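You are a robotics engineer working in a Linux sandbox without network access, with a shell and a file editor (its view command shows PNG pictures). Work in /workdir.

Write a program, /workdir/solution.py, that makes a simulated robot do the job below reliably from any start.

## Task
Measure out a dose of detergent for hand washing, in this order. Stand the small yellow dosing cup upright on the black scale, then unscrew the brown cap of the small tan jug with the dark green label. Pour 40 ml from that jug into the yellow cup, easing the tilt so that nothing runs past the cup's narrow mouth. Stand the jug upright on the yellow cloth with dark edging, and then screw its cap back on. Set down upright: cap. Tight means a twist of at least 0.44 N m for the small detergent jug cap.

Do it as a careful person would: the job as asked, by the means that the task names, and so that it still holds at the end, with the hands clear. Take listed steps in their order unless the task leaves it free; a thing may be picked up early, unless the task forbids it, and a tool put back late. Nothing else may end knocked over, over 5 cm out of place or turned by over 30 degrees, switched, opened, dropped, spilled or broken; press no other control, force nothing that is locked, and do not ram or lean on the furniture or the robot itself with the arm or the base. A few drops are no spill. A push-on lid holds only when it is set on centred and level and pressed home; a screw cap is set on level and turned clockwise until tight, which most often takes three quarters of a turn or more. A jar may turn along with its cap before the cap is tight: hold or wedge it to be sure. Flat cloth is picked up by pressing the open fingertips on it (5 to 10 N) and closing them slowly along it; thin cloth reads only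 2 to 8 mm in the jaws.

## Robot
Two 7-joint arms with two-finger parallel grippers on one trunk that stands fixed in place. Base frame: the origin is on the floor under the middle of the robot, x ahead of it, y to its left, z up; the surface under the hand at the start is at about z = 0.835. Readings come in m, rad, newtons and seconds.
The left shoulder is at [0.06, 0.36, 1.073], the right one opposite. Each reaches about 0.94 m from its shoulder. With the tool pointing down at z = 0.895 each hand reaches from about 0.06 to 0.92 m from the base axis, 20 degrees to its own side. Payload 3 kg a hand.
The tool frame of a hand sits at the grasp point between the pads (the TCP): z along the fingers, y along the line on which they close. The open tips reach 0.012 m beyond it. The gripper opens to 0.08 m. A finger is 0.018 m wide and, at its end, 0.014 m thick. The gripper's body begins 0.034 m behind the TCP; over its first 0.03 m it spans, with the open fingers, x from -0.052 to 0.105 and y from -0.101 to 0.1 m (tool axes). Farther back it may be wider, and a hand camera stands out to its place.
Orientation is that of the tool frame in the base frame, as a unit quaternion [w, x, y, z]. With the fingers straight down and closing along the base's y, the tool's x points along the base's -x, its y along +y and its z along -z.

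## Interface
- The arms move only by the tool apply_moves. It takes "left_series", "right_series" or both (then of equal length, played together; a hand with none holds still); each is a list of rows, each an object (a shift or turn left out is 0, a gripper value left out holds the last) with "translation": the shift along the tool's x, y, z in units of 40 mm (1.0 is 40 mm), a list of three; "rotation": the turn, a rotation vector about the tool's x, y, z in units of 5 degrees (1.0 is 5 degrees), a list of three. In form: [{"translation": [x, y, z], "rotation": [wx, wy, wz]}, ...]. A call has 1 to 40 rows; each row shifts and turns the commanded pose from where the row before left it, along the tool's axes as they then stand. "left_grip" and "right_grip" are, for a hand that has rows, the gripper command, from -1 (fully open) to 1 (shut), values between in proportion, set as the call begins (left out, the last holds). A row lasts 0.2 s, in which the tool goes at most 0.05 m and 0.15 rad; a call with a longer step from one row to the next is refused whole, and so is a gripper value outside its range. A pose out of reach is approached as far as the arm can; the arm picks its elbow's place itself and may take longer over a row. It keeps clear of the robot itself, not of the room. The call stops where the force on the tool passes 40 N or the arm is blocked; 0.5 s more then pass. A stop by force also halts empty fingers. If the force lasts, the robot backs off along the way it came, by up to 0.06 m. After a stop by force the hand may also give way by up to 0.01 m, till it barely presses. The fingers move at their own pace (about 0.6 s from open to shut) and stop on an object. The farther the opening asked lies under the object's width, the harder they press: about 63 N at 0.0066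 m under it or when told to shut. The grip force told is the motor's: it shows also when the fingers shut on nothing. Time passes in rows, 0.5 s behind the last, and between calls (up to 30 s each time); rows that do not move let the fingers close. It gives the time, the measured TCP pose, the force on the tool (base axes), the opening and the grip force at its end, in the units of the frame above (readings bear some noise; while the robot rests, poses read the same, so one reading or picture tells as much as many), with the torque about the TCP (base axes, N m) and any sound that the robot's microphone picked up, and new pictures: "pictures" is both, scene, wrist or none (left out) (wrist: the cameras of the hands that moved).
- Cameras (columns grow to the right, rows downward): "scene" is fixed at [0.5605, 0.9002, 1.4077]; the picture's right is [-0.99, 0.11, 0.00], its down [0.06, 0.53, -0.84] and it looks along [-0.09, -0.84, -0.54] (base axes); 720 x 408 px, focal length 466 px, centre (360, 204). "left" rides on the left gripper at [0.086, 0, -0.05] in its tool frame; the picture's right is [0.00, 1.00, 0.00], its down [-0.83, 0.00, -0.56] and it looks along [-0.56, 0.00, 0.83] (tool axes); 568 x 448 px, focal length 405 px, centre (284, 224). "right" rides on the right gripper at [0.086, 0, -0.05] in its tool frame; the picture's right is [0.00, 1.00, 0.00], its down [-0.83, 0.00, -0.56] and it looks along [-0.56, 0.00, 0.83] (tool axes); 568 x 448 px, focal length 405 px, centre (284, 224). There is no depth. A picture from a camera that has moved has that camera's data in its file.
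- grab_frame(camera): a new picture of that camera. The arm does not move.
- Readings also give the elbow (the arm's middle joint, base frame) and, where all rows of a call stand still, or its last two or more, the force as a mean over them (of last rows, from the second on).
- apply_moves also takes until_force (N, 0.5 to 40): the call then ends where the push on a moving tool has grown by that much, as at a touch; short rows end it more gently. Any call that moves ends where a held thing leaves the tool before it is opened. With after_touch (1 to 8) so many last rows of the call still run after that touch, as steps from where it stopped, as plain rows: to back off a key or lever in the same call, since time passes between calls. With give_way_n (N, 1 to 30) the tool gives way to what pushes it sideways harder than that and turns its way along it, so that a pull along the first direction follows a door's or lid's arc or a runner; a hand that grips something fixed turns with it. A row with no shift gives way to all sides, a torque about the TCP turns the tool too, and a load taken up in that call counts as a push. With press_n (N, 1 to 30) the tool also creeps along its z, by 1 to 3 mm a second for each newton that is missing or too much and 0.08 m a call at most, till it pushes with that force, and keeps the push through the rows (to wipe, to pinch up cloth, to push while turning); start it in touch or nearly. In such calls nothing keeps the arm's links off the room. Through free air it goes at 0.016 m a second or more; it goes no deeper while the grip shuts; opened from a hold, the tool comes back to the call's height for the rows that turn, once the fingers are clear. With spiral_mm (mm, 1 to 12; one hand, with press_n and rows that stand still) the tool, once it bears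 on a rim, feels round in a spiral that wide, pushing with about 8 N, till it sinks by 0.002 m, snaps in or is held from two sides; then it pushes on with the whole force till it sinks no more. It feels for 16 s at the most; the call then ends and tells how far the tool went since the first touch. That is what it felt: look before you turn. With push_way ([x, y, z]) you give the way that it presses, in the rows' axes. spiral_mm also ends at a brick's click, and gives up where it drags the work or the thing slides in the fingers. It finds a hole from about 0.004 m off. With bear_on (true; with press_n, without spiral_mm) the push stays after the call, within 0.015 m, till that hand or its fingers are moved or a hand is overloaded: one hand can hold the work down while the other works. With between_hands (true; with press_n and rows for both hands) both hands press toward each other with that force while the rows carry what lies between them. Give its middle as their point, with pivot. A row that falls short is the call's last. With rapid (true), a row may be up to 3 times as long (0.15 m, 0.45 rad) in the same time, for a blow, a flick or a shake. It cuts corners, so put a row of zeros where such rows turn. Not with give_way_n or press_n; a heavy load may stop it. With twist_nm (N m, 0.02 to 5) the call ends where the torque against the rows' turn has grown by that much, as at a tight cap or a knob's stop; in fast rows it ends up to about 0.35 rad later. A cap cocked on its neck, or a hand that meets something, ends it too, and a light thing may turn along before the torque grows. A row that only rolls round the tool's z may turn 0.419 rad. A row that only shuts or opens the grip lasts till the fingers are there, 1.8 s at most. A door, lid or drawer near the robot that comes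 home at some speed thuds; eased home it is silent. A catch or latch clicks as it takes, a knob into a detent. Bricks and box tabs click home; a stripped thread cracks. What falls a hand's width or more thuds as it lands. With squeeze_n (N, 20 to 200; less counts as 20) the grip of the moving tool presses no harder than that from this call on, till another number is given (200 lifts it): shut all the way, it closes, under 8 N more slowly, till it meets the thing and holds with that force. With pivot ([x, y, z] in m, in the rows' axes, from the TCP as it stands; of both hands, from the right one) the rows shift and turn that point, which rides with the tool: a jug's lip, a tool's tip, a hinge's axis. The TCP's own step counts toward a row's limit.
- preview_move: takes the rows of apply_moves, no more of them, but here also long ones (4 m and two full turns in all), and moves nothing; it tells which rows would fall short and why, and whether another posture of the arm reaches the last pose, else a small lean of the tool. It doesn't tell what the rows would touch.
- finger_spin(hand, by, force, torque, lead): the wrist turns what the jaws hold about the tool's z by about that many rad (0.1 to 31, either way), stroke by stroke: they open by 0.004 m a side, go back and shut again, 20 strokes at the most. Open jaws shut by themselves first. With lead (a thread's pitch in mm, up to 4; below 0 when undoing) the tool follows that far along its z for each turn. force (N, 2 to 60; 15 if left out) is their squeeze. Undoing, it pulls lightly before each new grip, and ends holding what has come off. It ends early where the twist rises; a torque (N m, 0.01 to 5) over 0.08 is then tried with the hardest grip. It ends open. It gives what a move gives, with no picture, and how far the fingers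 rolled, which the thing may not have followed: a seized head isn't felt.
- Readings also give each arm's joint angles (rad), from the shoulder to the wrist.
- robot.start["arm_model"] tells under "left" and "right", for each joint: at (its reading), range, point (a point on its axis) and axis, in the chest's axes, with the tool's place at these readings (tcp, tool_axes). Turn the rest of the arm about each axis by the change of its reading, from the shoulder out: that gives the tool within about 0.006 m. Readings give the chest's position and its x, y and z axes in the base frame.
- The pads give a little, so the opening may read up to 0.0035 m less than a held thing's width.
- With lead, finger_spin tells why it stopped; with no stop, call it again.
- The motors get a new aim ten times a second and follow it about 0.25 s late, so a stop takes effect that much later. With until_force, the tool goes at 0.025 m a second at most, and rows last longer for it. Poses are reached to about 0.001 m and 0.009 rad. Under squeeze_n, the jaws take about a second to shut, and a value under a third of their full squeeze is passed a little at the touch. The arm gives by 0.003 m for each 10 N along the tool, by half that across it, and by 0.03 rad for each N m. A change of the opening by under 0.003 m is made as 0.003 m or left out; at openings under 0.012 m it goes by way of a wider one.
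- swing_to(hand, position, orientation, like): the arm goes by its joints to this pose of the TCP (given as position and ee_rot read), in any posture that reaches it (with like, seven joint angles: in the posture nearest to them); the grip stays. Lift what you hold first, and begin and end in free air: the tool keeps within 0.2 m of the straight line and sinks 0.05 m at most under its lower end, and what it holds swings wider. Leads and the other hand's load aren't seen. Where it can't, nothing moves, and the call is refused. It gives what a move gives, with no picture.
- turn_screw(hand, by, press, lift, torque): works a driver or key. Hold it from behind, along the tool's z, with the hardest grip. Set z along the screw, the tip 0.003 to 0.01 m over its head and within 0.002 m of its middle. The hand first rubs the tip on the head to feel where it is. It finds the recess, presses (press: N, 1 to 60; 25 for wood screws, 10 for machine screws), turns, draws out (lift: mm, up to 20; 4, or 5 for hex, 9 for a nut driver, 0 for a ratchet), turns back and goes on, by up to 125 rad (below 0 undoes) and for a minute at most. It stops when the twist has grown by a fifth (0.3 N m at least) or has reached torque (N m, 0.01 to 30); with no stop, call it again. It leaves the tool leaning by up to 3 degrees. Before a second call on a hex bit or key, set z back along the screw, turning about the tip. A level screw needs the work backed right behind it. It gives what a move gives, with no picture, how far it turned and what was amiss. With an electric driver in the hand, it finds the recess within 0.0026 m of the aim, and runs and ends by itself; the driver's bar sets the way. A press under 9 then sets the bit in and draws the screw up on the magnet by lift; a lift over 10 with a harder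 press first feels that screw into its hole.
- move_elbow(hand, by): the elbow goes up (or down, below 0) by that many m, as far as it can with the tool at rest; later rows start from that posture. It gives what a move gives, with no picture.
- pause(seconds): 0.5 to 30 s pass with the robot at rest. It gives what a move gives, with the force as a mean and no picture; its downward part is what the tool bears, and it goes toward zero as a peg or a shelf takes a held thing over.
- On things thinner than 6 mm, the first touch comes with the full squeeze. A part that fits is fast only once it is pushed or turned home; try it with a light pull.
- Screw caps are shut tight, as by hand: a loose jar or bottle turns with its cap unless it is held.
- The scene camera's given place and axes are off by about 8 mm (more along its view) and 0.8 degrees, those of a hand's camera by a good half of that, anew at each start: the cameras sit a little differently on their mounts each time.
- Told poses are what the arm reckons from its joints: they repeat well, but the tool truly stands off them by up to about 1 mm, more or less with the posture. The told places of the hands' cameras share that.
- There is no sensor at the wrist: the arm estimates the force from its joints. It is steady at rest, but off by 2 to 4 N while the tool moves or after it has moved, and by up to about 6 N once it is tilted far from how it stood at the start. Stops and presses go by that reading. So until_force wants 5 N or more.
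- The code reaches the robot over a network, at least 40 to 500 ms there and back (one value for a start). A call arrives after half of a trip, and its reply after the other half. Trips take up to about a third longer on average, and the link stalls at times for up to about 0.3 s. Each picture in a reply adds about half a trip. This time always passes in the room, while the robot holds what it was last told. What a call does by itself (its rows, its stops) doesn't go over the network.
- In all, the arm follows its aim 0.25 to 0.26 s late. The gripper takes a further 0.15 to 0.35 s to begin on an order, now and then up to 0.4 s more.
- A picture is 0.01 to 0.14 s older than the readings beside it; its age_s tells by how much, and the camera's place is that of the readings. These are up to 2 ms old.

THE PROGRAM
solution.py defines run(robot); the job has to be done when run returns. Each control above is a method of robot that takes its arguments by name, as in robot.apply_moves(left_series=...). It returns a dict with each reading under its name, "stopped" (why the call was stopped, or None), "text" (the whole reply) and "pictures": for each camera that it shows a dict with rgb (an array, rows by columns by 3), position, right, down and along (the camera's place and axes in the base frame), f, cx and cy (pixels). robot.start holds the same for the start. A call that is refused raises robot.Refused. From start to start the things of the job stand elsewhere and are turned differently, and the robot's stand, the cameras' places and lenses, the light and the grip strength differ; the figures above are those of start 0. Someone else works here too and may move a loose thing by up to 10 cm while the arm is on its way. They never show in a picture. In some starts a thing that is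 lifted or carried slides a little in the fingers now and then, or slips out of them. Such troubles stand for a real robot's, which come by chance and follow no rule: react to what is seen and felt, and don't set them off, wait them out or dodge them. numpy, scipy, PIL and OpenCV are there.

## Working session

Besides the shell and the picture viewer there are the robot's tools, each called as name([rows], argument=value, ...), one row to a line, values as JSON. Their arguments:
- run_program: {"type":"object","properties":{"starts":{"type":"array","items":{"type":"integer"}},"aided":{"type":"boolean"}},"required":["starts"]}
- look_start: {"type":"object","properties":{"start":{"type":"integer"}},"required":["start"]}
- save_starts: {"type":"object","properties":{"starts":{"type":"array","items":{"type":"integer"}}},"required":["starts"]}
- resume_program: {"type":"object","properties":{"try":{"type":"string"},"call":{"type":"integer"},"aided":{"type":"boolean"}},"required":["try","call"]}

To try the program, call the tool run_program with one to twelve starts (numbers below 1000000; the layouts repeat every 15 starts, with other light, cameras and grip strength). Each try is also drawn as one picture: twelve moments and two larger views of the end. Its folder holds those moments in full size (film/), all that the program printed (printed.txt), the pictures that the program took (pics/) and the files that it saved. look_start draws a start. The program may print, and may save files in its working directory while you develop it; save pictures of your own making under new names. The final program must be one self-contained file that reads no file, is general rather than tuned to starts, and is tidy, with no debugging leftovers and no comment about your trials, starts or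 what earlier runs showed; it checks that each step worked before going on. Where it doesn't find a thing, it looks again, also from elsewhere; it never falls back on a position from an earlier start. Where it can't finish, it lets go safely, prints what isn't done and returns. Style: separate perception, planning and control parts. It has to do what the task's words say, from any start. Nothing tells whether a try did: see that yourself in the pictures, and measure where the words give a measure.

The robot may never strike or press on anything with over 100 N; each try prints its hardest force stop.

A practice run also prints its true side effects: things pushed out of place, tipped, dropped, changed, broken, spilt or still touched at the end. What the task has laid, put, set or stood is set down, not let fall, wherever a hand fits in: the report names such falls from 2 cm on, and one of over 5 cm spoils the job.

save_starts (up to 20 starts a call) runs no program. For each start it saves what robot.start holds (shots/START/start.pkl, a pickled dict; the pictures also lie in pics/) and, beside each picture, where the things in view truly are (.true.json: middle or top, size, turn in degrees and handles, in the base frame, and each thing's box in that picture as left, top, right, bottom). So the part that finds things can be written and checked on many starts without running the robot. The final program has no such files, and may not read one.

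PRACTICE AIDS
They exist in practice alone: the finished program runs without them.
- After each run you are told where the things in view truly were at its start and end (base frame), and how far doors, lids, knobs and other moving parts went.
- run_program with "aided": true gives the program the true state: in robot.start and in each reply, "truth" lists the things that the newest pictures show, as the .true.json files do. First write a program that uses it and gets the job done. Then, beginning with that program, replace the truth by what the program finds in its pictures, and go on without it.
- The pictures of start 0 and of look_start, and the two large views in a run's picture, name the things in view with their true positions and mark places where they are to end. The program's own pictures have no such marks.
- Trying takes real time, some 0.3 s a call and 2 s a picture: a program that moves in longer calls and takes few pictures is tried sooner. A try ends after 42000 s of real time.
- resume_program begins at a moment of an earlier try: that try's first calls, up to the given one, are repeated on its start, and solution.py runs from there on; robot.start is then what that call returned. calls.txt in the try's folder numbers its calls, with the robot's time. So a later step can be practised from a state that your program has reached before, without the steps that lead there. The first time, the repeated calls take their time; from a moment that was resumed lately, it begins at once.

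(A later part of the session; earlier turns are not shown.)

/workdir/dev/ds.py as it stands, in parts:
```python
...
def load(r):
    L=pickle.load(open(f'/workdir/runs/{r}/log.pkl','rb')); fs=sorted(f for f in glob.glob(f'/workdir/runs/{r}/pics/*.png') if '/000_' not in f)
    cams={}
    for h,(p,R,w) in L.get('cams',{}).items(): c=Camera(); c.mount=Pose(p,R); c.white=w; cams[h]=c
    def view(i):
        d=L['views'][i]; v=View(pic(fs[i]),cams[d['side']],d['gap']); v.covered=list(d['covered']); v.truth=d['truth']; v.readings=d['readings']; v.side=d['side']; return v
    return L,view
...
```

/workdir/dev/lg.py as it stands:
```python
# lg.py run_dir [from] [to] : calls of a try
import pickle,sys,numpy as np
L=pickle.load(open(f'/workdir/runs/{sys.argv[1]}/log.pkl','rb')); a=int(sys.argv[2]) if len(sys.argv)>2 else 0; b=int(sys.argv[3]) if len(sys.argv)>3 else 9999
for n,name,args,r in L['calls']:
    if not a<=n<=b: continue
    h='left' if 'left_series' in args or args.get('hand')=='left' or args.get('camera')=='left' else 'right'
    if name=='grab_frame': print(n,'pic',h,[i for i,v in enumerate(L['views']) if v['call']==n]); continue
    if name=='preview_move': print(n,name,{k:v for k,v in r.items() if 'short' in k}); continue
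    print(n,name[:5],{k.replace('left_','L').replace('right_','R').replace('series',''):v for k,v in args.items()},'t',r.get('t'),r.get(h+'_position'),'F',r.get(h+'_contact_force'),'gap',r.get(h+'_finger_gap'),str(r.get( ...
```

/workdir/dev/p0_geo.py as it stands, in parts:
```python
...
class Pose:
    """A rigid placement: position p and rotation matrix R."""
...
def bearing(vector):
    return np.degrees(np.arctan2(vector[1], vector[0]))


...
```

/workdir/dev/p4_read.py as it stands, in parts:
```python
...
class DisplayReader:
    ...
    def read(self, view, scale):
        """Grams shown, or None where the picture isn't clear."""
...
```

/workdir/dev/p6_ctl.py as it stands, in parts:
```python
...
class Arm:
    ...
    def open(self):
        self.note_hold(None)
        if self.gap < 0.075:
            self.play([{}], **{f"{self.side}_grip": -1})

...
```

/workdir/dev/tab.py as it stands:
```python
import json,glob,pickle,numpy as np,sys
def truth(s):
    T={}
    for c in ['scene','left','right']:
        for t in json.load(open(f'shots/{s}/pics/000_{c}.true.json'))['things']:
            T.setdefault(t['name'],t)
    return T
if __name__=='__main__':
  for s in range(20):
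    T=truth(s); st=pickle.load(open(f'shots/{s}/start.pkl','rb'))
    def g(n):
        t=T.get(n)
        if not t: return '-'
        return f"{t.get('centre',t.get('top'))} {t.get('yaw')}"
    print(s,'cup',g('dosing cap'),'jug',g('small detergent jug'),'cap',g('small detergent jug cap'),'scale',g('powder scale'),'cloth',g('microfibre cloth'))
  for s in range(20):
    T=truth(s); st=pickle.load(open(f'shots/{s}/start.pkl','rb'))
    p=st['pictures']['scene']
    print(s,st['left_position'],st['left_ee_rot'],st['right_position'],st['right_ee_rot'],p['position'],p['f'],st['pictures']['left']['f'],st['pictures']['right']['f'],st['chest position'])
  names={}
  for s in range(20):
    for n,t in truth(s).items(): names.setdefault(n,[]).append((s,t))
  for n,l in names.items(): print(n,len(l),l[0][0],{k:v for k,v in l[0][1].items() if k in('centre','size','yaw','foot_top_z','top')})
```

View /workdir/runs/031_start23/film.png

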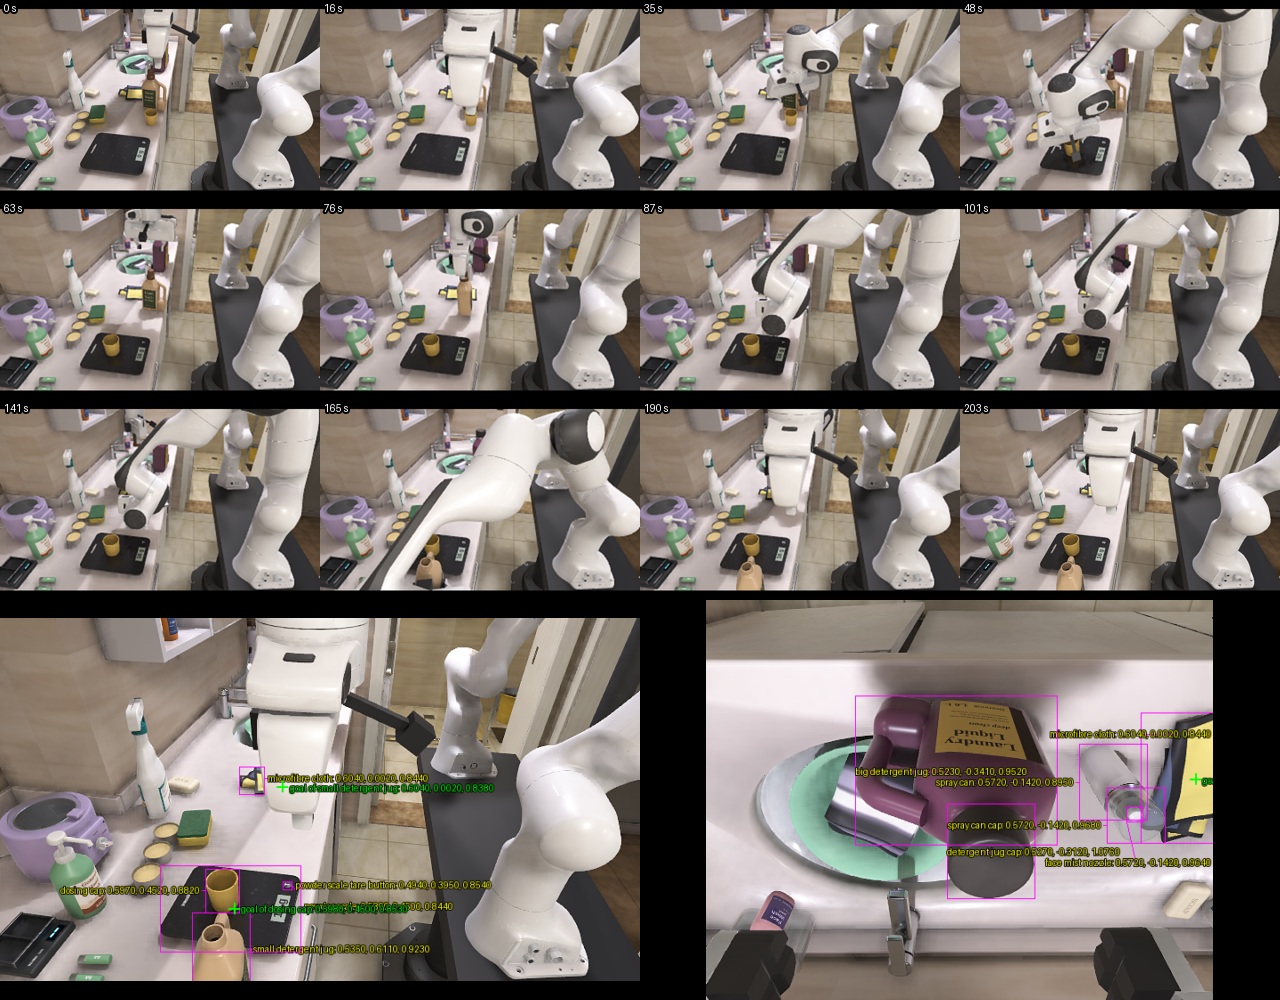

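```bash
cd /workdir/dev; python3 - <<'E'
import pickle,numpy as np
for r,ns in (('031_start23',(66,67,68,71,72,76,77,78)),('031_start25',(67,68)),('031_start29',(66,67)),('031_start26',(66,67)),('031_start28',(66,67)),('031_start32',(66,67))):
    L=pickle.load(open(f'/workdir/runs/{r}/log.pkl','rb'))
    for n,name,a,x in L['calls']:
        if n in ns: print(r,n,a,{k:v for k,v in x.items() if not any(s in k for s in('force','torque','chest','gap','where'))})
E
ls /workdir/runs/031_start23; sed -n 67,68p /workdir/runs/031_start23/calls.txt
```

```text
031_start23 66 {'left_series': 39} {'stopped': None, 't': 152.2, 'left_position': [0.5256, 0.6451, 0.9551], 'left_ee_rot': [0.455, 0.495, 0.655, -0.346], 'left_joint angles': [-0.264, 0.698, -0.742, 1.752, 1.189, 1.991, -2.628], 'left_elbow': [0.2861, 0.479, 1.276], 'right_position': [0.6316, -0.0954, 1.1055], 'right_ee_rot': [0.001, -0.047, 0.999, 0.003], 'right_joint angles': [0.244, 0.232, 0.209, 1.682, -0.045, 1.229, 0.368], 'right_elbow': [0.2029, -0.3073, 1.362], "left joints allow a turn about the tool's z of": [1.047, -4.712]}
031_start23 67 {'right_series': 27} {'stopped': None, 't': 155.8, 'left_position': [0.5258, 0.6442, 0.955], 'left_ee_rot': [0.455, 0.495, 0.655, -0.346], 'left_joint angles': [-0.262, 0.696, -0.74, 1.754, 1.189, 1.99, -2.628], 'left_elbow': [0.286, 0.478, 1.2759], 'right_position': [0.63, 0.1418, 1.1229], 'right_ee_rot': [0.0, -0.047, 0.999, 0.002], 'right_joint angles': [0.668, 1.016, 0.232, 0.356, -0.199, 1.775, 0.658], 'right_elbow': [0.2921, -0.152, 1.171], 'right hand out of reach, approached as far as the arm can': 'row 14 (row 14: the arm is stretched; short by 0.011 m and 0.0 rad)', "right joints allow a turn about the tool's z of": [1.396, -4.363]}
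031_start23 68 {'right_series': 17} {'stopped': None, 't': 156.6, 'left_position': [0.5259, 0.6441, 0.9549], 'left_ee_rot': [0.455, 0.495, 0.655, -0.346], 'left_joint angles': [-0.262, 0.696, -0.74, 1.754, 1.189, 1.99, -2.628], 'left_elbow': [0.286, 0.478, 1.2759], 'right_position': [0.6292, 0.1418, 1.1253], 'right_ee_rot': [0.0, -0.047, 0.999, 0.001], 'right_joint angles': [0.665, 0.991, 0.234, 0.396, -0.197, 1.763, 0.661], 'right_elbow': [0.291, -0.1551, 1.179], 'right hand out of reach, approached as far as the arm can': 'row 1 (row 1: the arm is stretched; short by 0.006 m and 0.0 rad)', "right joints allow a turn about the tool's z of": [1.396, -4.363]}
031_start23 71 {'right_series': 18} {'stopped': None, 't': 159.3, 'left_position': [0.5259, 0.6441, 0.955], 'left_ee_rot': [0.455, 0.495, 0.655, -0.346], 'left_joint angles': [-0.262, 0.696, -0.74, 1.754, 1.189, 1.99, -2.628], 'left_elbow': [0.286, 0.478, 1.2759], 'right_position': [0.6276, 0.1395, 1.1341], 'right_ee_rot': [0.001, -0.047, 0.999, 0.001], 'right_joint angles': [0.668, 0.916, 0.166, 0.504, -0.131, 1.724, 0.656], 'right_elbow': [0.287, -0.163, 1.201], 'right hand out of reach, approached as far as the arm can': 'row 1 (row 1: the arm is stretched; short by 0.005 m and 0.0 rad)', "right joints allow a turn about the tool's z of": [1.396, -4.363]}
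031_start23 72 {'right_series': 27} {'stopped': None, 't': 165.2, 'left_position': [0.5258, 0.6441, 0.955], 'left_ee_rot': [0.455, 0.495, 0.655, -0.346], 'left_joint angles': [-0.264, 0.696, -0.74, 1.754, 1.189, 1.99, -2.628], 'left_elbow': [0.286, 0.478, 1.2759], 'right_position': [0.4179, -0.3391, 1.2413], 'right_ee_rot': [0.0, 0.0, 1.0, -0.003], 'right_joint angles': [0.307, -0.63, -0.173, 2.22, -0.108, 1.546, 0.171], 'right_elbow': [-0.0509, -0.4099, 1.3761], "right joints allow a turn about the tool's z of": [3.316, -5.061]}
031_start23 76 {'left_series': 10} {'stopped': None, 't': 173.9, 'left_position': [0.4195, 0.5797, 1.2], 'left_ee_rot': [0.001, 0.0, 1.0, 0.002], 'left_joint angles': [0.141, -0.531, -0.543, 2.18, -0.269, 1.429, -0.3], 'left_elbow': [-0.032, 0.4161, 1.3809], 'right_position': [0.4178, -0.339, 1.2414], 'right_ee_rot': [0.001, 0.0, 1.0, -0.003], 'right_joint angles': [0.307, -0.63, -0.171, 2.22, -0.108, 1.546, 0.171], 'right_elbow': [-0.0509, -0.4099, 1.3761], "left joints allow a turn about the tool's z of": [4.189, -2.618]}
031_start23 77 {'right_series': 40} {'stopped': None, 't': 179.2, 'left_position': [0.4196, 0.5798, 1.2], 'left_ee_rot': [0.001, 0.0, 1.0, 0.002], 'left_joint angles': [0.141, -0.529, -0.543, 2.18, -0.269, 1.429, -0.302], 'left_elbow': [-0.032, 0.4161, 1.3809], 'right_position': [0.5941, 0.0769, 1.2595], 'right_ee_rot': [0.0, -0.001, 1.0, 0.0], 'right_joint angles': [0.639, 0.752, 0.152, 0.442, -0.112, 1.95, 0.707], 'right_elbow': [0.2739, -0.186, 1.2481], 'right hand out of reach, approached as far as the arm can': 'row 23 (row 23: the arm is stretched; short by 0.005 m and 0.0 rad)', "right joints allow a turn about the tool's z of": [1.396, -4.363]}
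031_start23 78 {'right_series': 9} {'stopped': None, 't': 181.8, 'left_position': [0.4198, 0.58, 1.1998], 'left_ee_rot': [0.001, 0.0, 1.0, 0.002], 'left_joint angles': [0.141, -0.529, -0.543, 2.18, -0.269, 1.429, -0.302], 'left_elbow': [-0.0309, 0.4162, 1.3809], 'right_position': [0.5948, 0.0767, 1.0866], 'right_ee_rot': [-0.001, 0.0, 1.0, -0.001], 'right_joint angles': [0.592, 0.449, 0.12, 1.408, -0.054, 1.288, 0.714], 'right_elbow': [0.2298, -0.234, 1.322], "right joints allow a turn about the tool's z of": [1.396, -4.538]}
031_start25 67 {'left_series': 38} {'stopped': None, 't': 139.4, 'left_position': [0.4741, 0.6953, 0.9541], 'left_ee_rot': [0.454, 0.492, 0.656, -0.349], 'left_joint angles': [-0.384, 0.74, -0.759, 1.693, 1.112, 2.077, -2.691], 'left_elbow': [0.2769, 0.5091, 1.266], 'right_position': [0.58, -0.0453, 1.1063], 'right_ee_rot': [-0.003, -0.045, 0.999, -0.001], 'right_joint angles': [0.321, 0.166, 0.239, 1.768, -0.04, 1.216, 0.482], 'right_elbow': [0.1781, -0.2999, 1.3707], "left joints allow a turn about the tool's z of": [1.047, -4.887]}
031_start25 68 {'right_series': 27} {'stopped': None, 't': 142.8, 'left_position': [0.474, 0.6949, 0.9544], 'left_ee_rot': [0.454, 0.492, 0.656, -0.349], 'left_joint angles': [-0.382, 0.74, -0.759, 1.693, 1.112, 2.077, -2.691], 'left_elbow': [0.2769, 0.5091, 1.266], 'right_position': [0.5769, 0.1967, 1.1244], 'right_ee_rot': [0.002, -0.044, 0.999, 0.0], 'right_joint angles': [0.749, 0.963, 0.264, 0.454, -0.222, 1.735, 0.777], 'right_elbow': [0.269, -0.1359, 1.188], 'right hand out of reach, approached as far as the arm can': 'row 14 (row 14: the arm is stretched; short by 0.008 m and 0.0 rad)', "right joints allow a turn about the tool's z of": [1.222, -4.363]}
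031_start29 66 {'left_series': 38} {'stopped': None, 't': 179.4, 'left_position': [0.474, 0.6978, 0.9555], 'left_ee_rot': [0.453, 0.498, 0.652, -0.348], 'left_joint angles': [-0.394, 0.744, -0.75, 1.677, 1.105, 2.082, -2.698], 'left_elbow': [0.2771, 0.5108, 1.265], 'right_position': [0.5817, -0.0464, 1.1069], 'right_ee_rot': [0.001, -0.048, 0.999, 0.0], 'right_joint angles': [0.307, 0.164, 0.251, 1.77, -0.044, 1.21, 0.475], 'right_elbow': [0.1781, -0.301, 1.3719], "left joints allow a turn about the tool's z of": [1.047, -4.887]}
031_start29 67 {'right_series': 27} {'stopped': None, 't': 183.2, 'left_position': [0.474, 0.6979, 0.9552], 'left_ee_rot': [0.453, 0.497, 0.653, -0.348], 'left_joint angles': [-0.393, 0.744, -0.75, 1.679, 1.105, 2.08, -2.698], 'left_elbow': [0.2771, 0.5108, 1.265], 'right_position': [0.5789, 0.1943, 1.1243], 'right_ee_rot': [0.0, -0.048, 0.999, 0.0], 'right_joint angles': [0.745, 0.976, 0.271, 0.431, -0.229, 1.749, 0.764], 'right_elbow': [0.27, -0.136, 1.184], 'right hand out of reach, approached as far as the arm can': 'row 14 (row 14: the arm is stretched; short by 0.011 m and 0.0 rad)', "right joints allow a turn about the tool's z of": [1.222, -4.363]}
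031_start26 66 {'left_series': 39} {'stopped': None, 't': 149.5, 'left_position': [0.4739, 0.6477, 0.9556], 'left_ee_rot': [0.453, 0.494, 0.655, -0.349], 'left_joint angles': [1.389, -0.71, -2.21, 1.95, 0.454, 1.456, -2.262], 'left_elbow': [0.0809, 0.6111, 1.2809], 'right_position': [0.582, -0.0938, 1.1072], 'right_ee_rot': [0.001, -0.045, 0.999, 0.001], 'right_joint angles': [0.131, 0.096, 0.354, 1.862, -0.035, 1.189, 0.407], 'right_elbow': [0.1619, -0.318, 1.38], "left joints allow a turn about the tool's z of": [2.094, -4.538]}
031_start26 67 {'right_series': 28} {'stopped': None, 't': 155.8, 'left_position': [0.4739, 0.6478, 0.9557], 'left_ee_rot': [0.452, 0.495, 0.655, -0.349], 'left_joint angles': [1.388, -0.71, -2.208, 1.95, 0.452, 1.456, -2.26], 'left_elbow': [0.0809, 0.6111, 1.2809], 'right_position': [0.5795, 0.161, 0.8843], 'right_ee_rot': [-0.001, -0.044, 0.999, -0.001], 'right_joint angles': [0.511, 0.833, 0.379, 1.36, -0.328, 1.012, 0.864], 'right_elbow': [0.2941, -0.1942, 1.229], "right joints allow a turn about the tool's z of": [1.396, -4.712]}
031_start28 66 {'left_series': 38} {'stopped': None, 't': 165.8, 'left_position': [0.4748, 0.5991, 0.955], 'left_ee_rot': [0.453, 0.496, 0.654, -0.348], 'left_joint angles': [-0.215, 0.501, -0.731, 2.025, 1.072, 1.873, -2.693], 'left_elbow': [0.2489, 0.4581, 1.3209], 'right_position': [0.5823, -0.1436, 1.1072], 'right_ee_rot': [0.0, -0.044, 0.999, 0.001], 'right_joint angles': [0.003, 0.03, 0.394, 1.941, -0.01, 1.173, 0.314], 'right_elbow': [0.1451, -0.328, 1.387], "left joints allow a turn about the tool's z of": [0.873, -4.887]}
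031_start28 67 {'right_series': 28} {'stopped': None, 't': 172.3, 'left_position': [0.4747, 0.599, 0.9552], 'left_ee_rot': [0.453, 0.496, 0.654, -0.348], 'left_joint angles': [-0.215, 0.499, -0.731, 2.025, 1.07, 1.871, -2.693], 'left_elbow': [0.2491, 0.4571, 1.3209], 'right_position': [0.5798, 0.1115, 0.885], 'right_ee_rot': [0.0, -0.043, 0.999, 0.001], 'right_joint angles': [0.387, 0.728, 0.429, 1.56, -0.351, 0.929, 0.846], 'right_elbow': [0.293, -0.2271, 1.259], "right joints allow a turn about the tool's z of": [1.745, -4.712]}
031_start32 66 {'left_series': 39} {'stopped': None, 't': 163.6, 'left_position': [0.4245, 0.6959, 0.9554], 'left_ee_rot': [0.456, 0.491, 0.653, -0.353], 'left_joint angles': [-0.358, 0.719, -0.846, 1.784, 1.047, 2.117, -2.791], 'left_elbow': [0.2719, 0.505, 1.275], 'right_position': [0.5302, -0.0475, 1.1081], 'right_ee_rot': [0.001, -0.044, 0.999, 0.0], 'right_joint angles': [0.243, 0.024, 0.347, 1.943, -0.009, 1.175, 0.504], 'right_elbow': [0.1361, -0.3121, 1.387], "left joints allow a turn about the tool's z of": [0.873, -5.061]}
031_start32 67 {'right_series': 28} {'stopped': None, 't': 170.1, 'left_position': [0.4243, 0.6958, 0.9556], 'left_ee_rot': [0.455, 0.491, 0.654, -0.352], 'left_joint angles': [-0.358, 0.717, -0.846, 1.784, 1.045, 2.117, -2.791], 'left_elbow': [0.2719, 0.505, 1.275], 'right_position': [0.5279, 0.2089, 0.8857], 'right_ee_rot': [0.001, -0.044, 0.999, 0.0], 'right_joint angles': [0.609, 0.833, 0.377, 1.356, -0.328, 1.012, 0.958], 'right_elbow': [0.277, -0.1719, 1.229], "right joints allow a turn about the tool's z of": [1.222, -4.887]}
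calls.txt
film
film.png
log.pkl
pics
printed.txt
solution.py
67 155.8 s apply_moves
68 156.6 s apply_moves
```

```bash
cd /workdir/dev; python3 mock.py 8 10 14 2>&1 | cut -c1-200; python3 - <<'E'
import pickle,glob,collections,re
C=collections.Counter(); S=collections.Counter(); ex={}
for f in glob.glob('/workdir/runs/*/log.pkl'):
    try: L=pickle.load(open(f,'rb'))
    except Exception: continue
    for c in L.get('calls',[]):
        x=c[3]
        for k,v in x.items():
            if not k.startswith(('left_','right_')): C[k]+=1; ex[k]=(f[14:26],c[0],str(v)[:140])
        if x.get('stopped'): S[re.sub(r'[-\d.]+','N',x['stopped'])[:150]]+=1
for k,n in C.items(): print(n,k,ex[k])
for k,n in S.items(): print(n,k)
E
```

```text
== start 8 ()
   end t 417 calls 174 pics 126 ml 38.9 cap tight margins {'left': 0.35, 'right': 0.24} hands 0.024 jug-cloth [-0.015 -0.001  0.012] cup [-0.  0.  0.] 0
== start 10 ()
   end t 411 calls 174 pics 126 ml 38.9 cap tight margins {'left': 0.43, 'right': 0.28} hands 0.024 jug-cloth [-0.015 -0.001  0.012] cup [0. 0. 0.] 0
== start 14 ()
   end t 415 calls 174 pics 126 ml 38.9 cap tight margins {'left': 0.43, 'right': 0.28} hands 0.024 jug-cloth [-0.015 -0.001  0.012] cup [0. 0. 0.] 0Traceback (most recent call last):
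  File "<stdin>", line 6, in <module>
AttributeError: 'list' object has no attribute 'get'
```

```bash
cd /workdir/dev; python3 lg.py 031_start31 212 312 | cut -c1-170; cat v1.py
```

```text
212 pic right [88]
213 apply {'R': 10} t 270.3 [0.4515, -0.0659, 1.1552] F [2.4, 0.9, -0.1] gap 0.0796  
214 pic right [89]
215 apply {'R': 7} t 272.5 [0.4482, 0.0279, 1.1758] F [1.3, -0.6, -0.3] gap 0.0796  
216 pic right [90]
217 apply {'R': 7} t 274.7 [0.3775, 0.0905, 1.155] F [0.8, -1.3, -0.8] gap 0.0796  
218 pic right [91]
219 apply {'R': 10} t 277.8 [0.5288, 0.159, 0.9761] F [0.8, -0.9, 0.5] gap 0.0796  
220 pic right [92]
221 apply {'R': 4} t 279.5 [0.5311, 0.158, 0.9074] F [1.6, -1.5, 0.9] gap 0.0796  
222 pic right [93]
223 apply {'R': 1} t 280.5 [0.5297, 0.1571, 0.9027] F [-0.3, 0.3, 1.1] gap 0.0796  
224 apply {'R': 9, 'until_force': 8} t 282.9 [0.5307, 0.1575, 0.8673] F [-0.6, -0.2, 1.0] gap 0.0796  
225 apply {'R': 1, 'Rgrip': 1, 'squeeze_n': 20} t 287.3 [0.5311, 0.1572, 0.8668] F [0.9, 0.3, 0.6] gap 0.029  
226 apply {'R': 26} t 293.1 [0.5311, -0.094, 1.1078] F [1.8, 1.5, -0.1] gap 0.029  
227 apply {'L': 40} t 301.7 [0.4732, 0.0596, 0.9882] F [-3.4, -0.4, -7.7] gap 0.061  
228 apply {'L': 4} t 303.1 [0.479, 0.0449, 0.9672] F [-2.5, -2.5, -5.2] gap 0.061  
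229 apply {'L': 11, 'until_force': 7} t 304.3 [0.4796, 0.0442, 0.9646] F [-2.6, -1.5, -4.7] gap 0.061 stopped in row 3 (left hand): the force on the tool changed by as mu
230 apply {'L': 1, 'Lgrip': -1} t 305.4 [0.4795, 0.0443, 0.9637] F [-2.9, -2.2, -3.3] gap 0.0798  
231 apply {'R': 12} t 308.4 [0.4849, 0.0303, 1.168] F [1.2, -0.9, -0.1] gap 0.029  
232 pic right [94]
233 apply {'R': 12} t 311.5 [0.4852, 0.0301, 1.1368] F [1.7, -0.1, -1.5] gap 0.029  
234 pic right [95]
235 apply {'L': 4, 'until_force': 8} t 313.2 [0.4729, 0.0482, 0.9634] F [-2.6, -1.7, -3.9] gap 0.0798  
236 apply {'L': 1, 'Lgrip': 1, 'squeeze_n': 200} t 314.9 [0.4733, 0.0484, 0.9636] F [-2.6, -1.5, -3.5] gap 0.0612  
237 apply {'R': 7} t 316.9 [0.53, -0.0963, 1.1068] F [2.0, 0.3, -0.6] gap 0.029  
238 apply {'L': 40} t 325.5 [0.4217, 0.6311, 0.9909] F [-3.3, -0.8, -8.6] gap 0.0612  
239 apply {'L': 5} t 327.1 [0.4247, 0.646, 0.957] F [-2.4, -1.4, -7.2] gap 0.0612  
240 apply {'R': 14} t 330.5 [0.4512, -0.0632, 1.1549] F [1.6, -1.4, -0.5] gap 0.0288  
241 pic right [96]
242 apply {'R': 10} t 333.3 [0.4473, 0.0286, 1.1757] F [0.4, -1.1, -0.9] gap 0.0288  
243 pic right [97]
244 apply {'R': 10} t 336.0 [0.3782, 0.0919, 1.1555] F [2.7, -0.9, -0.3] gap 0.0288  
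245 pic right [98]
246 apply {'R': 13} t 339.4 [0.5293, -0.0972, 1.1068] F [0.8, 0.1, -1.6] gap 0.0288  
247 apply {'L': 40} t 348.0 [0.4678, 0.0775, 0.9905] F [-2.4, -0.2, -8.1] gap 0.0612  
248 apply {'L': 5} t 349.6 [0.4807, 0.0458, 0.9694] F [-1.4, -2.1, -6.1] gap 0.0612  
249 apply {'L': 11, 'until_force': 7} t 350.9 [0.4807, 0.0461, 0.9655] F [-1.6, -1.1, -1.6] gap 0.0612 stopped in row 3 (left hand): the force on the tool changed by as m
250 apply {'L': 10, 'until_force': 7} t 352.0 [0.4805, 0.0464, 0.9644] F [-2.1, -0.3, 0.3] gap 0.0612 stopped in row 3 (left hand): the force on the tool changed by as mu
251 apply {'L': 1, 'Lgrip': -1} t 353.9 [0.4806, 0.0465, 0.9645] F [-1.5, -1.3, -1.8] gap 0.08  
252 apply {'R': 12} t 356.9 [0.486, 0.033, 1.1657] F [1.6, -1.0, -0.8] gap 0.0288  
253 pic right [99]
254 apply {'R': 12} t 360.2 [0.4867, 0.0311, 1.1359] F [0.1, 0.3, 1.0] gap 0.0288  
255 pic right [100]
256 apply {'L': 3, 'until_force': 8} t 361.7 [0.4749, 0.049, 0.9605] F [-1.9, -1.4, -3.7] gap 0.08  
257 apply {'L': 1, 'Lgrip': 1, 'squeeze_n': 200} t 363.4 [0.4754, 0.0494, 0.9608] F [-2.0, -0.6, -2.9] gap 0.0612  
258 apply {'R': 7} t 365.4 [0.5306, -0.0958, 1.1068] F [1.4, 1.0, 0.7] gap 0.0288  
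259 apply {'L': 40} t 374.1 [0.4227, 0.6307, 0.9898] F [-0.7, -0.7, -7.3] gap 0.061  
260 apply {'L': 5} t 375.7 [0.4257, 0.6468, 0.9597] F [-4.9, 0.9, 2.6] gap 0.061  
261 apply {'L': 1} t 376.5 [0.4258, 0.6452, 0.9525] F [-5.2, 0.4, -1.7] gap 0.061  
262 apply {'R': 14} t 379.9 [0.4516, -0.0649, 1.1556] F [2.2, -0.2, -0.8] gap 0.0288  
263 pic right [101]
264 apply {'R': 10} t 382.7 [0.4457, 0.0285, 1.1754] F [0.9, -1.8, -1.1] gap 0.0288  
265 pic right [102]
266 apply {'R': 10} t 385.4 [0.3786, 0.0918, 1.1554] F [2.3, -0.6, -1.2] gap 0.0288  
267 pic right [103]
268 apply {'R': 13} t 389.0 [0.5313, -0.0969, 1.1079] F [0.7, -0.6, 0.6] gap 0.0288  
269 apply {'L': 40} t 397.7 [0.4724, 0.0746, 0.9815] F [-1.5, -1.2, -6.9] gap 0.061  
270 apply {'L': 5} t 399.3 [0.4843, 0.0449, 0.9635] F [-3.6, 1.1, 4.5] gap 0.061  
271 apply {'L': 1} t 400.1 [0.4827, 0.0451, 0.9648] F [-1.2, -1.1, -2.4] gap 0.061  
272 apply {'L': 11, 'until_force': 7} t 401.2 [0.4825, 0.0454, 0.9644] F [-1.9, -2.4, -0.7] gap 0.061 stopped in row 2 (left hand): the force on the tool changed by as mu
273 apply {'L': 1, 'Lgrip': -1} t 403.2 [0.4825, 0.0454, 0.9647] F [-1.8, -2.4, -3.8] gap 0.08  
274 apply {'R': 12} t 406.2 [0.4855, 0.0308, 1.1684] F [2.6, -1.9, -0.9] gap 0.0288  
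275 pic right [104]
276 apply {'R': 12} t 409.4 [0.4865, 0.0284, 1.1367] F [0.3, -1.3, 1.3] gap 0.0288  
277 pic right [105]
278 apply {'R': 20} t 414.3 [0.4211, -0.3401, 1.2407] F [1.3, -1.2, -0.1] gap 0.0288  
279 apply {'L': 12} t 417.3 [0.461, 0.1056, 1.1098] F [-1.7, -0.4, -2.9] gap 0.08  
280 apply {'L': 14} t 420.8 [0.396, -0.0364, 1.1547] F [-0.3, -1.6, 0.6] gap 0.08  
281 pic left [106]
282 apply {'L': 7} t 423.1 [0.4545, 0.0386, 1.1766] F [0.1, -0.8, -1.8] gap 0.08  
283 pic left [107]
284 apply {'L': 7} t 425.3 [0.4415, 0.1314, 1.1552] F [0.3, -2.2, 0.1] gap 0.08  
285 pic left [108]
286 apply {'L': 4} t 427.8 [0.4497, 0.1325, 1.1178] F [-0.5, -1.5, -1.2] gap 0.08  
287 pic left [109]
288 apply {'L': 10} t 430.6 [0.47, 0.0815, 0.9624] F [-2.7, -1.2, -3.1] gap 0.08  
289 apply {'L': 10, 'until_force': 8} t 433.2 [0.4834, 0.0465, 0.9496] F [-1.6, -1.8, -0.9] gap 0.08  
290 apply {'L': 1, 'Lgrip': 1, 'squeeze_n': 200} t 434.9 [0.4839, 0.0464, 0.9495] F [-2.6, -1.5, -3.0] gap 0.0607  
291 apply {'R': 15} t 438.5 [0.5318, -0.0945, 1.1086] F [1.8, -2.1, -0.4] gap 0.0288  
292 apply {'L': 40} t 447.1 [0.418, 0.6025, 0.9904] F [-2.1, -0.8, -7.5] gap 0.0607  
293 apply {'L': 7} t 449.1 [0.4274, 0.6463, 0.9555] F [-2.0, -1.9, -5.9] gap 0.0607  
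294 apply {'R': 14} t 452.5 [0.4526, -0.0657, 1.1549] F [1.5, -1.8, -0.9] gap 0.0288  
295 pic right [110]
296 apply {'R': 10} t 455.5 [0.4481, 0.0289, 1.1754] F [0.7, -0.6, -0.6] gap 0.0288  
297 pic right [111]
298 apply {'R': 10} t 458.2 [0.3798, 0.0918, 1.1551] F [2.3, -3.0, -0.1] gap 0.0288  
299 pic right [112]
300 apply {'R': 13} t 461.9 [0.5312, -0.0956, 1.1077] F [1.5, -0.1, 0.6] gap 0.0288  
301 apply {'L': 40} t 470.4 [0.4713, 0.0769, 0.9899] F [-0.8, -0.8, -8.1] gap 0.0607  
302 apply {'L': 5} t 472.1 [0.4834, 0.0454, 0.9679] F [-2.9, -2.1, -8.3] gap 0.0607  
303 apply {'L': 11, 'until_force': 7} t 473.8 [0.4831, 0.0466, 0.954] F [-3.8, -2.5, -2.6] gap 0.0607 stopped in row 6 (left hand): the force on the tool changed by as mu
304 apply {'L': 1, 'Lgrip': -1} t 475.5 [0.483, 0.0467, 0.9537] F [-3.8, -2.7, -1.5] gap 0.0798  
305 apply {'R': 12} t 478.5 [0.4886, 0.0315, 1.1559] F [0.8, -0.9, -0.2] gap 0.0288  
306 pic right [113]
307 apply {'R': 12} t 481.6 [0.4878, 0.0312, 1.1263] F [1.5, -1.2, 0.3] gap 0.0288  
308 pic right [114]
309 apply {'L': 2, 'until_force': 8} t 482.9 [0.4805, 0.0522, 0.9529] F [-2.3, -1.9, -1.7] gap 0.0798  
310 apply {'L': 1, 'Lgrip': 1, 'squeeze_n': 200} t 484.6 [0.4808, 0.0525, 0.9527] F [-1.8, -2.1, -2.2] gap 0.0607  
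311 apply {'R': 12} t 487.6 [0.4866, 0.0351, 1.154] F [2.3, -0.7, 0.5] gap 0.0288  
312 pic right [115]
# v1.py RUN ids... : pictures with the events' fitted outlines
exec(open('/workdir/dev/ds.py').read())
L,view=load(sys.argv[1]); ims=[]
for i in map(int,sys.argv[2:]):
    v=view(i); items=[]
    for e in L['events']:
        if i in e[2] and e[4] is not None:
            if e[0]=='cloth': items.append(([np.c_[e[4][1][:,0],np.full(len(e[4][1]),CLOTH_Z)]],Pose(),(255,0,255)))
            else: items.append((sum(globals()[e[1]].values(),[]),Pose(*e[4]),(0,255,255)))
    im=draw(v,items,z=1,crop=False).copy(); cv2.putText(im,str(i),(5,20),0,0.7,(255,0,0),2); ims.append(im)
    print(i,v.side,L['views'][i]['step'][-3:],{k[-6:]:(t['centre'],t.get('tilt')) for k,t in v.truth.items() if 'jug' in k})
sheet(ims,W=1720)
```

```bash
cd /workdir/dev; python3 v1.py 031_start31 94 95 100 104 105 108 109 113 114; python3 - <<'E'
exec(open('/workdir/dev/ds.py').read())
L,view=load('031_start31')
for e in L['events']:
    if max(e[2])>=86 and max(e[2])<=116 and e[0]!='cloth':
        r=e[4] and Pose(*e[4]); a=e[3][0]; a=Pose(*a) if isinstance(a,tuple) else None
        print(e[0],e[1],e[2],'exp',a and (a.p.round(4),round(a.lean,1),round(a.yaw)),'got',r and (r.p.round(4),round(r.lean,1),round(bearing(r.R[:,2])),round(r.yaw)),e[5][-2:])
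    elif e[0]=='cloth': print('cloth',e[2],e[4][0].round(3))
import collections,re
C=collections.Counter(); S=collections.Counter(); ex={}
for f in glob.glob('/workdir/runs/*/log.pkl'):
    L=pickle.load(open(f,'rb'))
    if not isinstance(L,dict): continue
    for c in L.get('calls',[]):
        x=c[3]
        for k,v in x.items():
            if not k.startswith(('left_','right_')): C[k]+=1; ex[k]=(f[14:26],c[0],str(v)[:140])
        if x.get('stopped'): S[re.sub(r'[-\d.]+','N',x['stopped'])[:150]]+=1
for k,n in C.items(): print(n,k,ex[k])
for k,n in S.items(): print(n,k)
E
```

```text
94 right ['jug_onto_cloth', 'look_at_neck', 'look_from'] {}
95 right ['jug_onto_cloth', 'look_at_neck', 'look_from'] {}
100 right ['jug_onto_cloth', 'look_at_neck', 'look_from'] {}
104 right ['jug_onto_cloth', 'look_at_neck', 'look_from'] {}
105 right ['jug_onto_cloth', 'look_at_neck', 'look_from'] {}
108 left ['seek', 'search', 'look_from'] {}
109 left ['lift_jug_aside', 'hold_jug', 'close_in'] {}
113 right ['jug_onto_cloth', 'look_at_neck', 'look_from'] {}
114 right ['jug_onto_cloth', 'look_at_neck', 'look_from'] {}
cloth [0, 1, 2, 3, 4, 5, 6, 7, 8] [0.481 0.043 0.847]
cloth [89, 90, 91] [0.481 0.045 0.847]
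confirm CAP_LOOK [92] exp (array([0.5298, 0.1587, 0.835 ]), np.float64(0.0), 0) got (array([0.5303, 0.158 , 0.835 ]), np.float64(0.0), 0, 0) ['close_in', 'recognise']
confirm CAP_LOOK [93] exp (array([0.5303, 0.158 , 0.835 ]), np.float64(0.0), 0) got (array([0.5304, 0.1578, 0.835 ]), np.float64(0.0), 0, 0) ['close_in', 'recognise']
confirm CAP_LOOK [94] exp (array([0.4842, 0.03  , 1.1362]), np.float64(0.7), 40) got (array([0.4848, 0.0272, 1.1378]), np.float64(1.9), 99, 40) ['look_from', 'look']
confirm CAP_LOOK [95] exp (array([0.4847, 0.0308, 1.105 ]), np.float64(0.2), -19) got (array([0.484 , 0.0294, 1.1062]), np.float64(0.6), 21, -20) ['look_from', 'look']
confirm OPEN_JUG_LOOK [94, 95] exp (array([0.486 , 0.0286, 0.8623]), np.float64(0.4), -70) got (array([0.4839, 0.0314, 0.8604]), np.float64(2.1), 175, -68) ['jug_onto_cloth', 'look_at_neck']
confirm CAP_LOOK [96] exp (array([ 0.4517, -0.058 ,  1.1235]), np.float64(10.0), 50) got (array([ 0.4522, -0.0611,  1.1255]), np.float64(8.8), -106, 50) ['look_from', 'look']
confirm CAP_LOOK [97] exp (array([0.4438, 0.0277, 1.1441]), np.float64(5.8), 0) got (array([0.4428, 0.0256, 1.1465]), np.float64(6.6), 30, 0) ['look_from', 'look']
confirm CAP_LOOK [98] exp (array([0.3833, 0.0905, 1.1241]), np.float64(10.0), -50) got (array([0.3809, 0.0904, 1.1264]), np.float64(9.2), 155, -50) ['look_from', 'look']
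cloth [96, 97, 98] [0.481 0.044 0.847]
confirm CAP_LOOK [99] exp (array([0.4852, 0.0326, 1.1339]), np.float64(0.8), 40) got (array([0.4857, 0.0303, 1.1357]), np.float64(1.8), 90, 39) ['look_from', 'look']
confirm CAP_LOOK [100] exp (array([0.4863, 0.0313, 1.1041]), np.float64(1.0), -20) got (array([0.4847, 0.03  , 1.1063]), np.float64(1.2), 69, -20) ['look_from', 'look']
confirm OPEN_JUG_LOOK [99, 100] exp (array([0.4869, 0.0283, 0.8611]), np.float64(0.7), -70) got (array([0.485 , 0.0324, 0.8594]), np.float64(2.0), 165, -69) ['jug_onto_cloth', 'look_at_neck']
confirm CAP_LOOK [101] exp (array([ 0.4522, -0.0595,  1.1243]), np.float64(10.3), 49) got (array([ 0.4527, -0.0626,  1.1261]), np.float64(9.5), -106, 49) ['look_from', 'look']
confirm CAP_LOOK [102] exp (array([0.442 , 0.0275, 1.1438]), np.float64(6.1), 0) got (array([0.4415, 0.0256, 1.1472]), np.float64(6.5), 30, 0) ['look_from', 'look']
confirm CAP_LOOK [103] exp (array([0.3835, 0.0904, 1.124 ]), np.float64(9.7), -50) got (array([0.3812, 0.0897, 1.126 ]), np.float64(9.0), 154, -50) ['look_from', 'look']
cloth [101, 102, 103] [0.482 0.044 0.847]
confirm CAP_LOOK [104] exp (array([0.4848, 0.0307, 1.1366]), np.float64(0.5), 40) got (array([0.4857, 0.0283, 1.1382]), np.float64(1.5), 105, 40) ['look_from', 'look']
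confirm CAP_LOOK [105] exp (array([0.4868, 0.0291, 1.1049]), np.float64(1.4), -20) got (array([0.4863, 0.0276, 1.1064]), np.float64(0.9), 159, -20) ['look_from', 'look']
confirm OPEN_JUG_LOOK [104, 105] exp (array([0.4896, 0.029 , 0.8627]), np.float64(0.7), -70) got None ['jug_onto_cloth', 'look_at_neck']
find OPEN_JUG_LOOK [106, 107, 108] exp None got (array([0.4921, 0.0293, 0.8465]), np.float64(1.2), 157, -70) ['seek', 'search']
confirm OPEN_JUG_LOOK [109] exp (array([0.4921, 0.0293, 0.8465]), np.float64(1.2), -70) got (array([0.4918, 0.0292, 0.8465]), np.float64(1.2), 157, -70) ['close_in', 'recognise']
confirm CAP_LOOK [110] exp (array([ 0.453 , -0.0605,  1.1235]), np.float64(10.0), 49) got (array([ 0.4536, -0.0633,  1.1254]), np.float64(9.2), -106, 50) ['look_from', 'look']
confirm CAP_LOOK [111] exp (array([0.4446, 0.028 , 1.1438]), np.float64(5.7), 0) got (array([0.4433, 0.0259, 1.1462]), np.float64(6.7), 29, 0) ['look_from', 'look']
confirm CAP_LOOK [112] exp (array([0.3846, 0.0903, 1.1237]), np.float64(9.7), -50) got (array([0.382 , 0.0897, 1.1257]), np.float64(8.7), 152, -50) ['look_from', 'look']
cloth [110, 111, 112] [0.482 0.044 0.847]
confirm CAP_LOOK [113] exp (array([0.4879, 0.0314, 1.1241]), np.float64(0.5), 40) got (array([0.4881, 0.0285, 1.1269]), np.float64(1.6), 96, 40) ['look_from', 'look']
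confirm CAP_LOOK [114] exp (array([0.4874, 0.0317, 1.0945]), np.float64(0.6), -20) got (array([0.4858, 0.0299, 1.0968]), np.float64(1.0), 62, -20) ['look_from', 'look']
confirm OPEN_JUG_LOOK [113, 114] exp (array([0.4897, 0.0296, 0.8509]), np.float64(0.5), -70) got (array([0.4864, 0.0373, 0.8497]), np.float64(0.5), -79, -70) ['jug_onto_cloth', 'look_at_neck']
confirm CAP_LOOK [115] exp (array([0.4858, 0.0354, 1.1222]), np.float64(0.4), 40) got (array([0.4864, 0.0323, 1.1246]), np.float64(0.9), 97, 40) ['look_from', 'look']
confirm CAP_LOOK [116] exp (array([0.4862, 0.0358, 1.0933]), np.float64(0.3), -20) got (array([0.4848, 0.0342, 1.0956]), np.float64(0.5), -7, -20) ['look_from', 'look']
confirm OPEN_JUG_LOOK [115, 116] exp (array([0.4864, 0.0373, 0.8497]), np.float64(0.5), -70) got (array([0.4867, 0.0376, 0.8492]), np.float64(0.5), -72, -70) ['set_cap_on_neck', 'look_at_neck']
7172 stopped ('027_start23/', 332, 'None')
4486 t ('027_start23/', 332, '467.7')
2869 left joints allow a turn about the tool's z of ('027_start23/', 332, '[3.142, -3.665]')
4486 chest position ('027_start23/', 332, '[0.0001, 0.0, 1.0732]')
4486 chest axes ('027_start23/', 332, '[[1.0, 0.0, -0.0001], [0.0, 1.0, 0.0], [0.0001, 0.0, 1.0]]')
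5997 where ('027_start23/', 332, "['let_go', 'park', 'travel', 'move']")
1433 right joints allow a turn about the tool's z of ('027_start23/', 317, '[3.316, -4.887]')
2681 taken ('027_start23/', 331, '')
53 stopped in row 7 (left hand) ('027_start23/', 74, "the force on the tool changed by as much as was asked; the commanded pose now lies on the row's line, as far along as the tool got")
18 stopped in row 8 (left hand) ('027_start23/', 286, "the force on the tool changed by as much as was asked; the commanded pose now lies on the row's line, as far along as the tool got")
48 fingers rolled ('027_start23/', 310, '4.259')
48 strokes ('027_start23/', 310, '4')
41 right hand out of reach, approached as far as the arm can ('031_start29/', 77, 'row 24 (row 24: the arm is stretched; short by 0.005 m and 0.0 rad)')
18 stopped in row 6 (left hand) ('027_start23/', 57, "the force on the tool changed by as much as was asked; the commanded pose now lies on the row's line, as far along as the tool got")
1 stopped in row 19 (right hand) ('031_start23/', 80, "the force on the tool changed by as much as was asked; the commanded pose now lies on the row's line, as far along as the tool got")
38 left hand out of reach, approached as far as the arm can ('027_start23/', 122, 'row 1')
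3 stopped in row 8 (right hand) ('031_start25/', 81, "the force on the tool changed by as much as was asked; the commanded pose now lies on the row's line, as far along as the tool got")
15 stopped in row 3 (left hand) ('021_start4/l', 230, "the force on the tool changed by as much as was asked; the commanded pose now lies on the row's line, as far along as the tool got")
23 stopped in row 7 (right hand) ('027_start23/', 113, "the force on the tool changed by as much as was asked; the commanded pose now lies on the row's line, as far along as the tool got")
15 stopped in row 3 (right hand) ('021_start4/l', 245, 'it sank and bears again, or is held from two sides; the commanded pose is now the measured one')
8 stopped in row 9 (right hand) ('027_start23/', 299, "the force on the tool changed by as much as was asked; the commanded pose now lies on the row's line, as far along as the tool got")
5 stopped in row 5 (left hand) ('022_start20/', 286, "the force on the tool changed by as much as was asked; the commanded pose now lies on the row's line, as far along as the tool got")
2 stopped in row 2 (left hand) ('014_start2/l', 30, "the force on the tool changed by as much as was asked; the commanded pose now lies on the row's line, as far along as the tool got")
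4 the right tool went since the first touch ('021_start4/l', 245, '[-0.0038, 0.0011, -0.0102]')
1 stopped in row 1 (right hand) ('014_start1/l', 60, 'the held thing left the tool; the commanded pose is now the measured one')
6 stopped in row 6 (right hand) ('021_start4/l', 243, "the force on the tool changed by as much as was asked; the commanded pose now lies on the row's line, as far along as the tool got")
1 stopped in row 2 (right hand) ('031_start30/', 80, "the force on the tool changed by as much as was asked; the commanded pose now lies on the row's line, as far along as the tool got")
1 stopped in row 4 (left hand) ('031_start30/', 244, "the force on the tool changed by as much as was asked; the commanded pose now lies on the row's line, as far along as the tool got")
2 stopped in row 10 (left hand) ('014_start13/', 220, "the force on the tool changed by as much as was asked; the commanded pose now lies on the row's line, as far along as the tool got")
4 right hand would fall short ('013_start4/l', 73, 'row 3 (row 3: the arm would meet the other arm; short by 0.056 m and 0.279 rad; no clear posture reaches the last pose from here; it does wi')
1 stopped in row 5 (right hand) ('027_start21/', 327, "the force on the tool changed by as much as was asked; the commanded pose now lies on the row's line, as far along as the tool got")
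6 heard ('013_start0/l', 64, 'thud')
1 stopped in row 24 (right hand) ('022_start24/', 66, 'the held thing left the tool; the commanded pose is now the measured one')
3 stopped in row 10 (right hand) ('022_start22/', 237, "the force on the tool changed by as much as was asked; the commanded pose now lies on the row's line, as far along as the tool got")
4 stopped in row 9 (left hand) ('013_start2/l', 28, 'the held thing left the tool; the commanded pose is now the measured one')
1 stopped in row 12 (right hand) ('019_start10/', 287, "the force on the tool changed by as much as was asked (hand on the other arm); the commanded pose now lies on the row's line, as far along a")
1 stopped in row 13 (right hand) ('019_start4/l', 284, "the force on the tool changed by as much as was asked (hand on the other arm); the commanded pose now lies on the row's line, as far along a")
1 every row is in reach ('013_start13/', 70, '')
1 stopped in row 16 (right hand) ('013_start0/l', 64, 'the held thing left the tool; the commanded pose is now the measured one')
116 stopped in row N (left hand): the force on the tool changed by as much as was asked; the commanded pose now lies on the row's line, as far along as th
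30 it has come off its thread and is still held
54 stopped in row N (right hand): the force on the tool changed by as much as was asked; the commanded pose now lies on the row's line, as far along as t
18 the twist at the wrist rose to the torque asked for
4 stopped in row N (right hand): it sank and bears again, or is held from two sides; the commanded pose is now the measured one
4 stopped in row N (right hand): the held thing left the tool; the commanded pose is now the measured one
4 stopped in row N (right hand): the force on the tool changed by as much as was asked (hand on the other arm); the commanded pose now lies on the row's
2 stopped in row N (left hand): the held thing left the tool; the commanded pose is now the measured one
```

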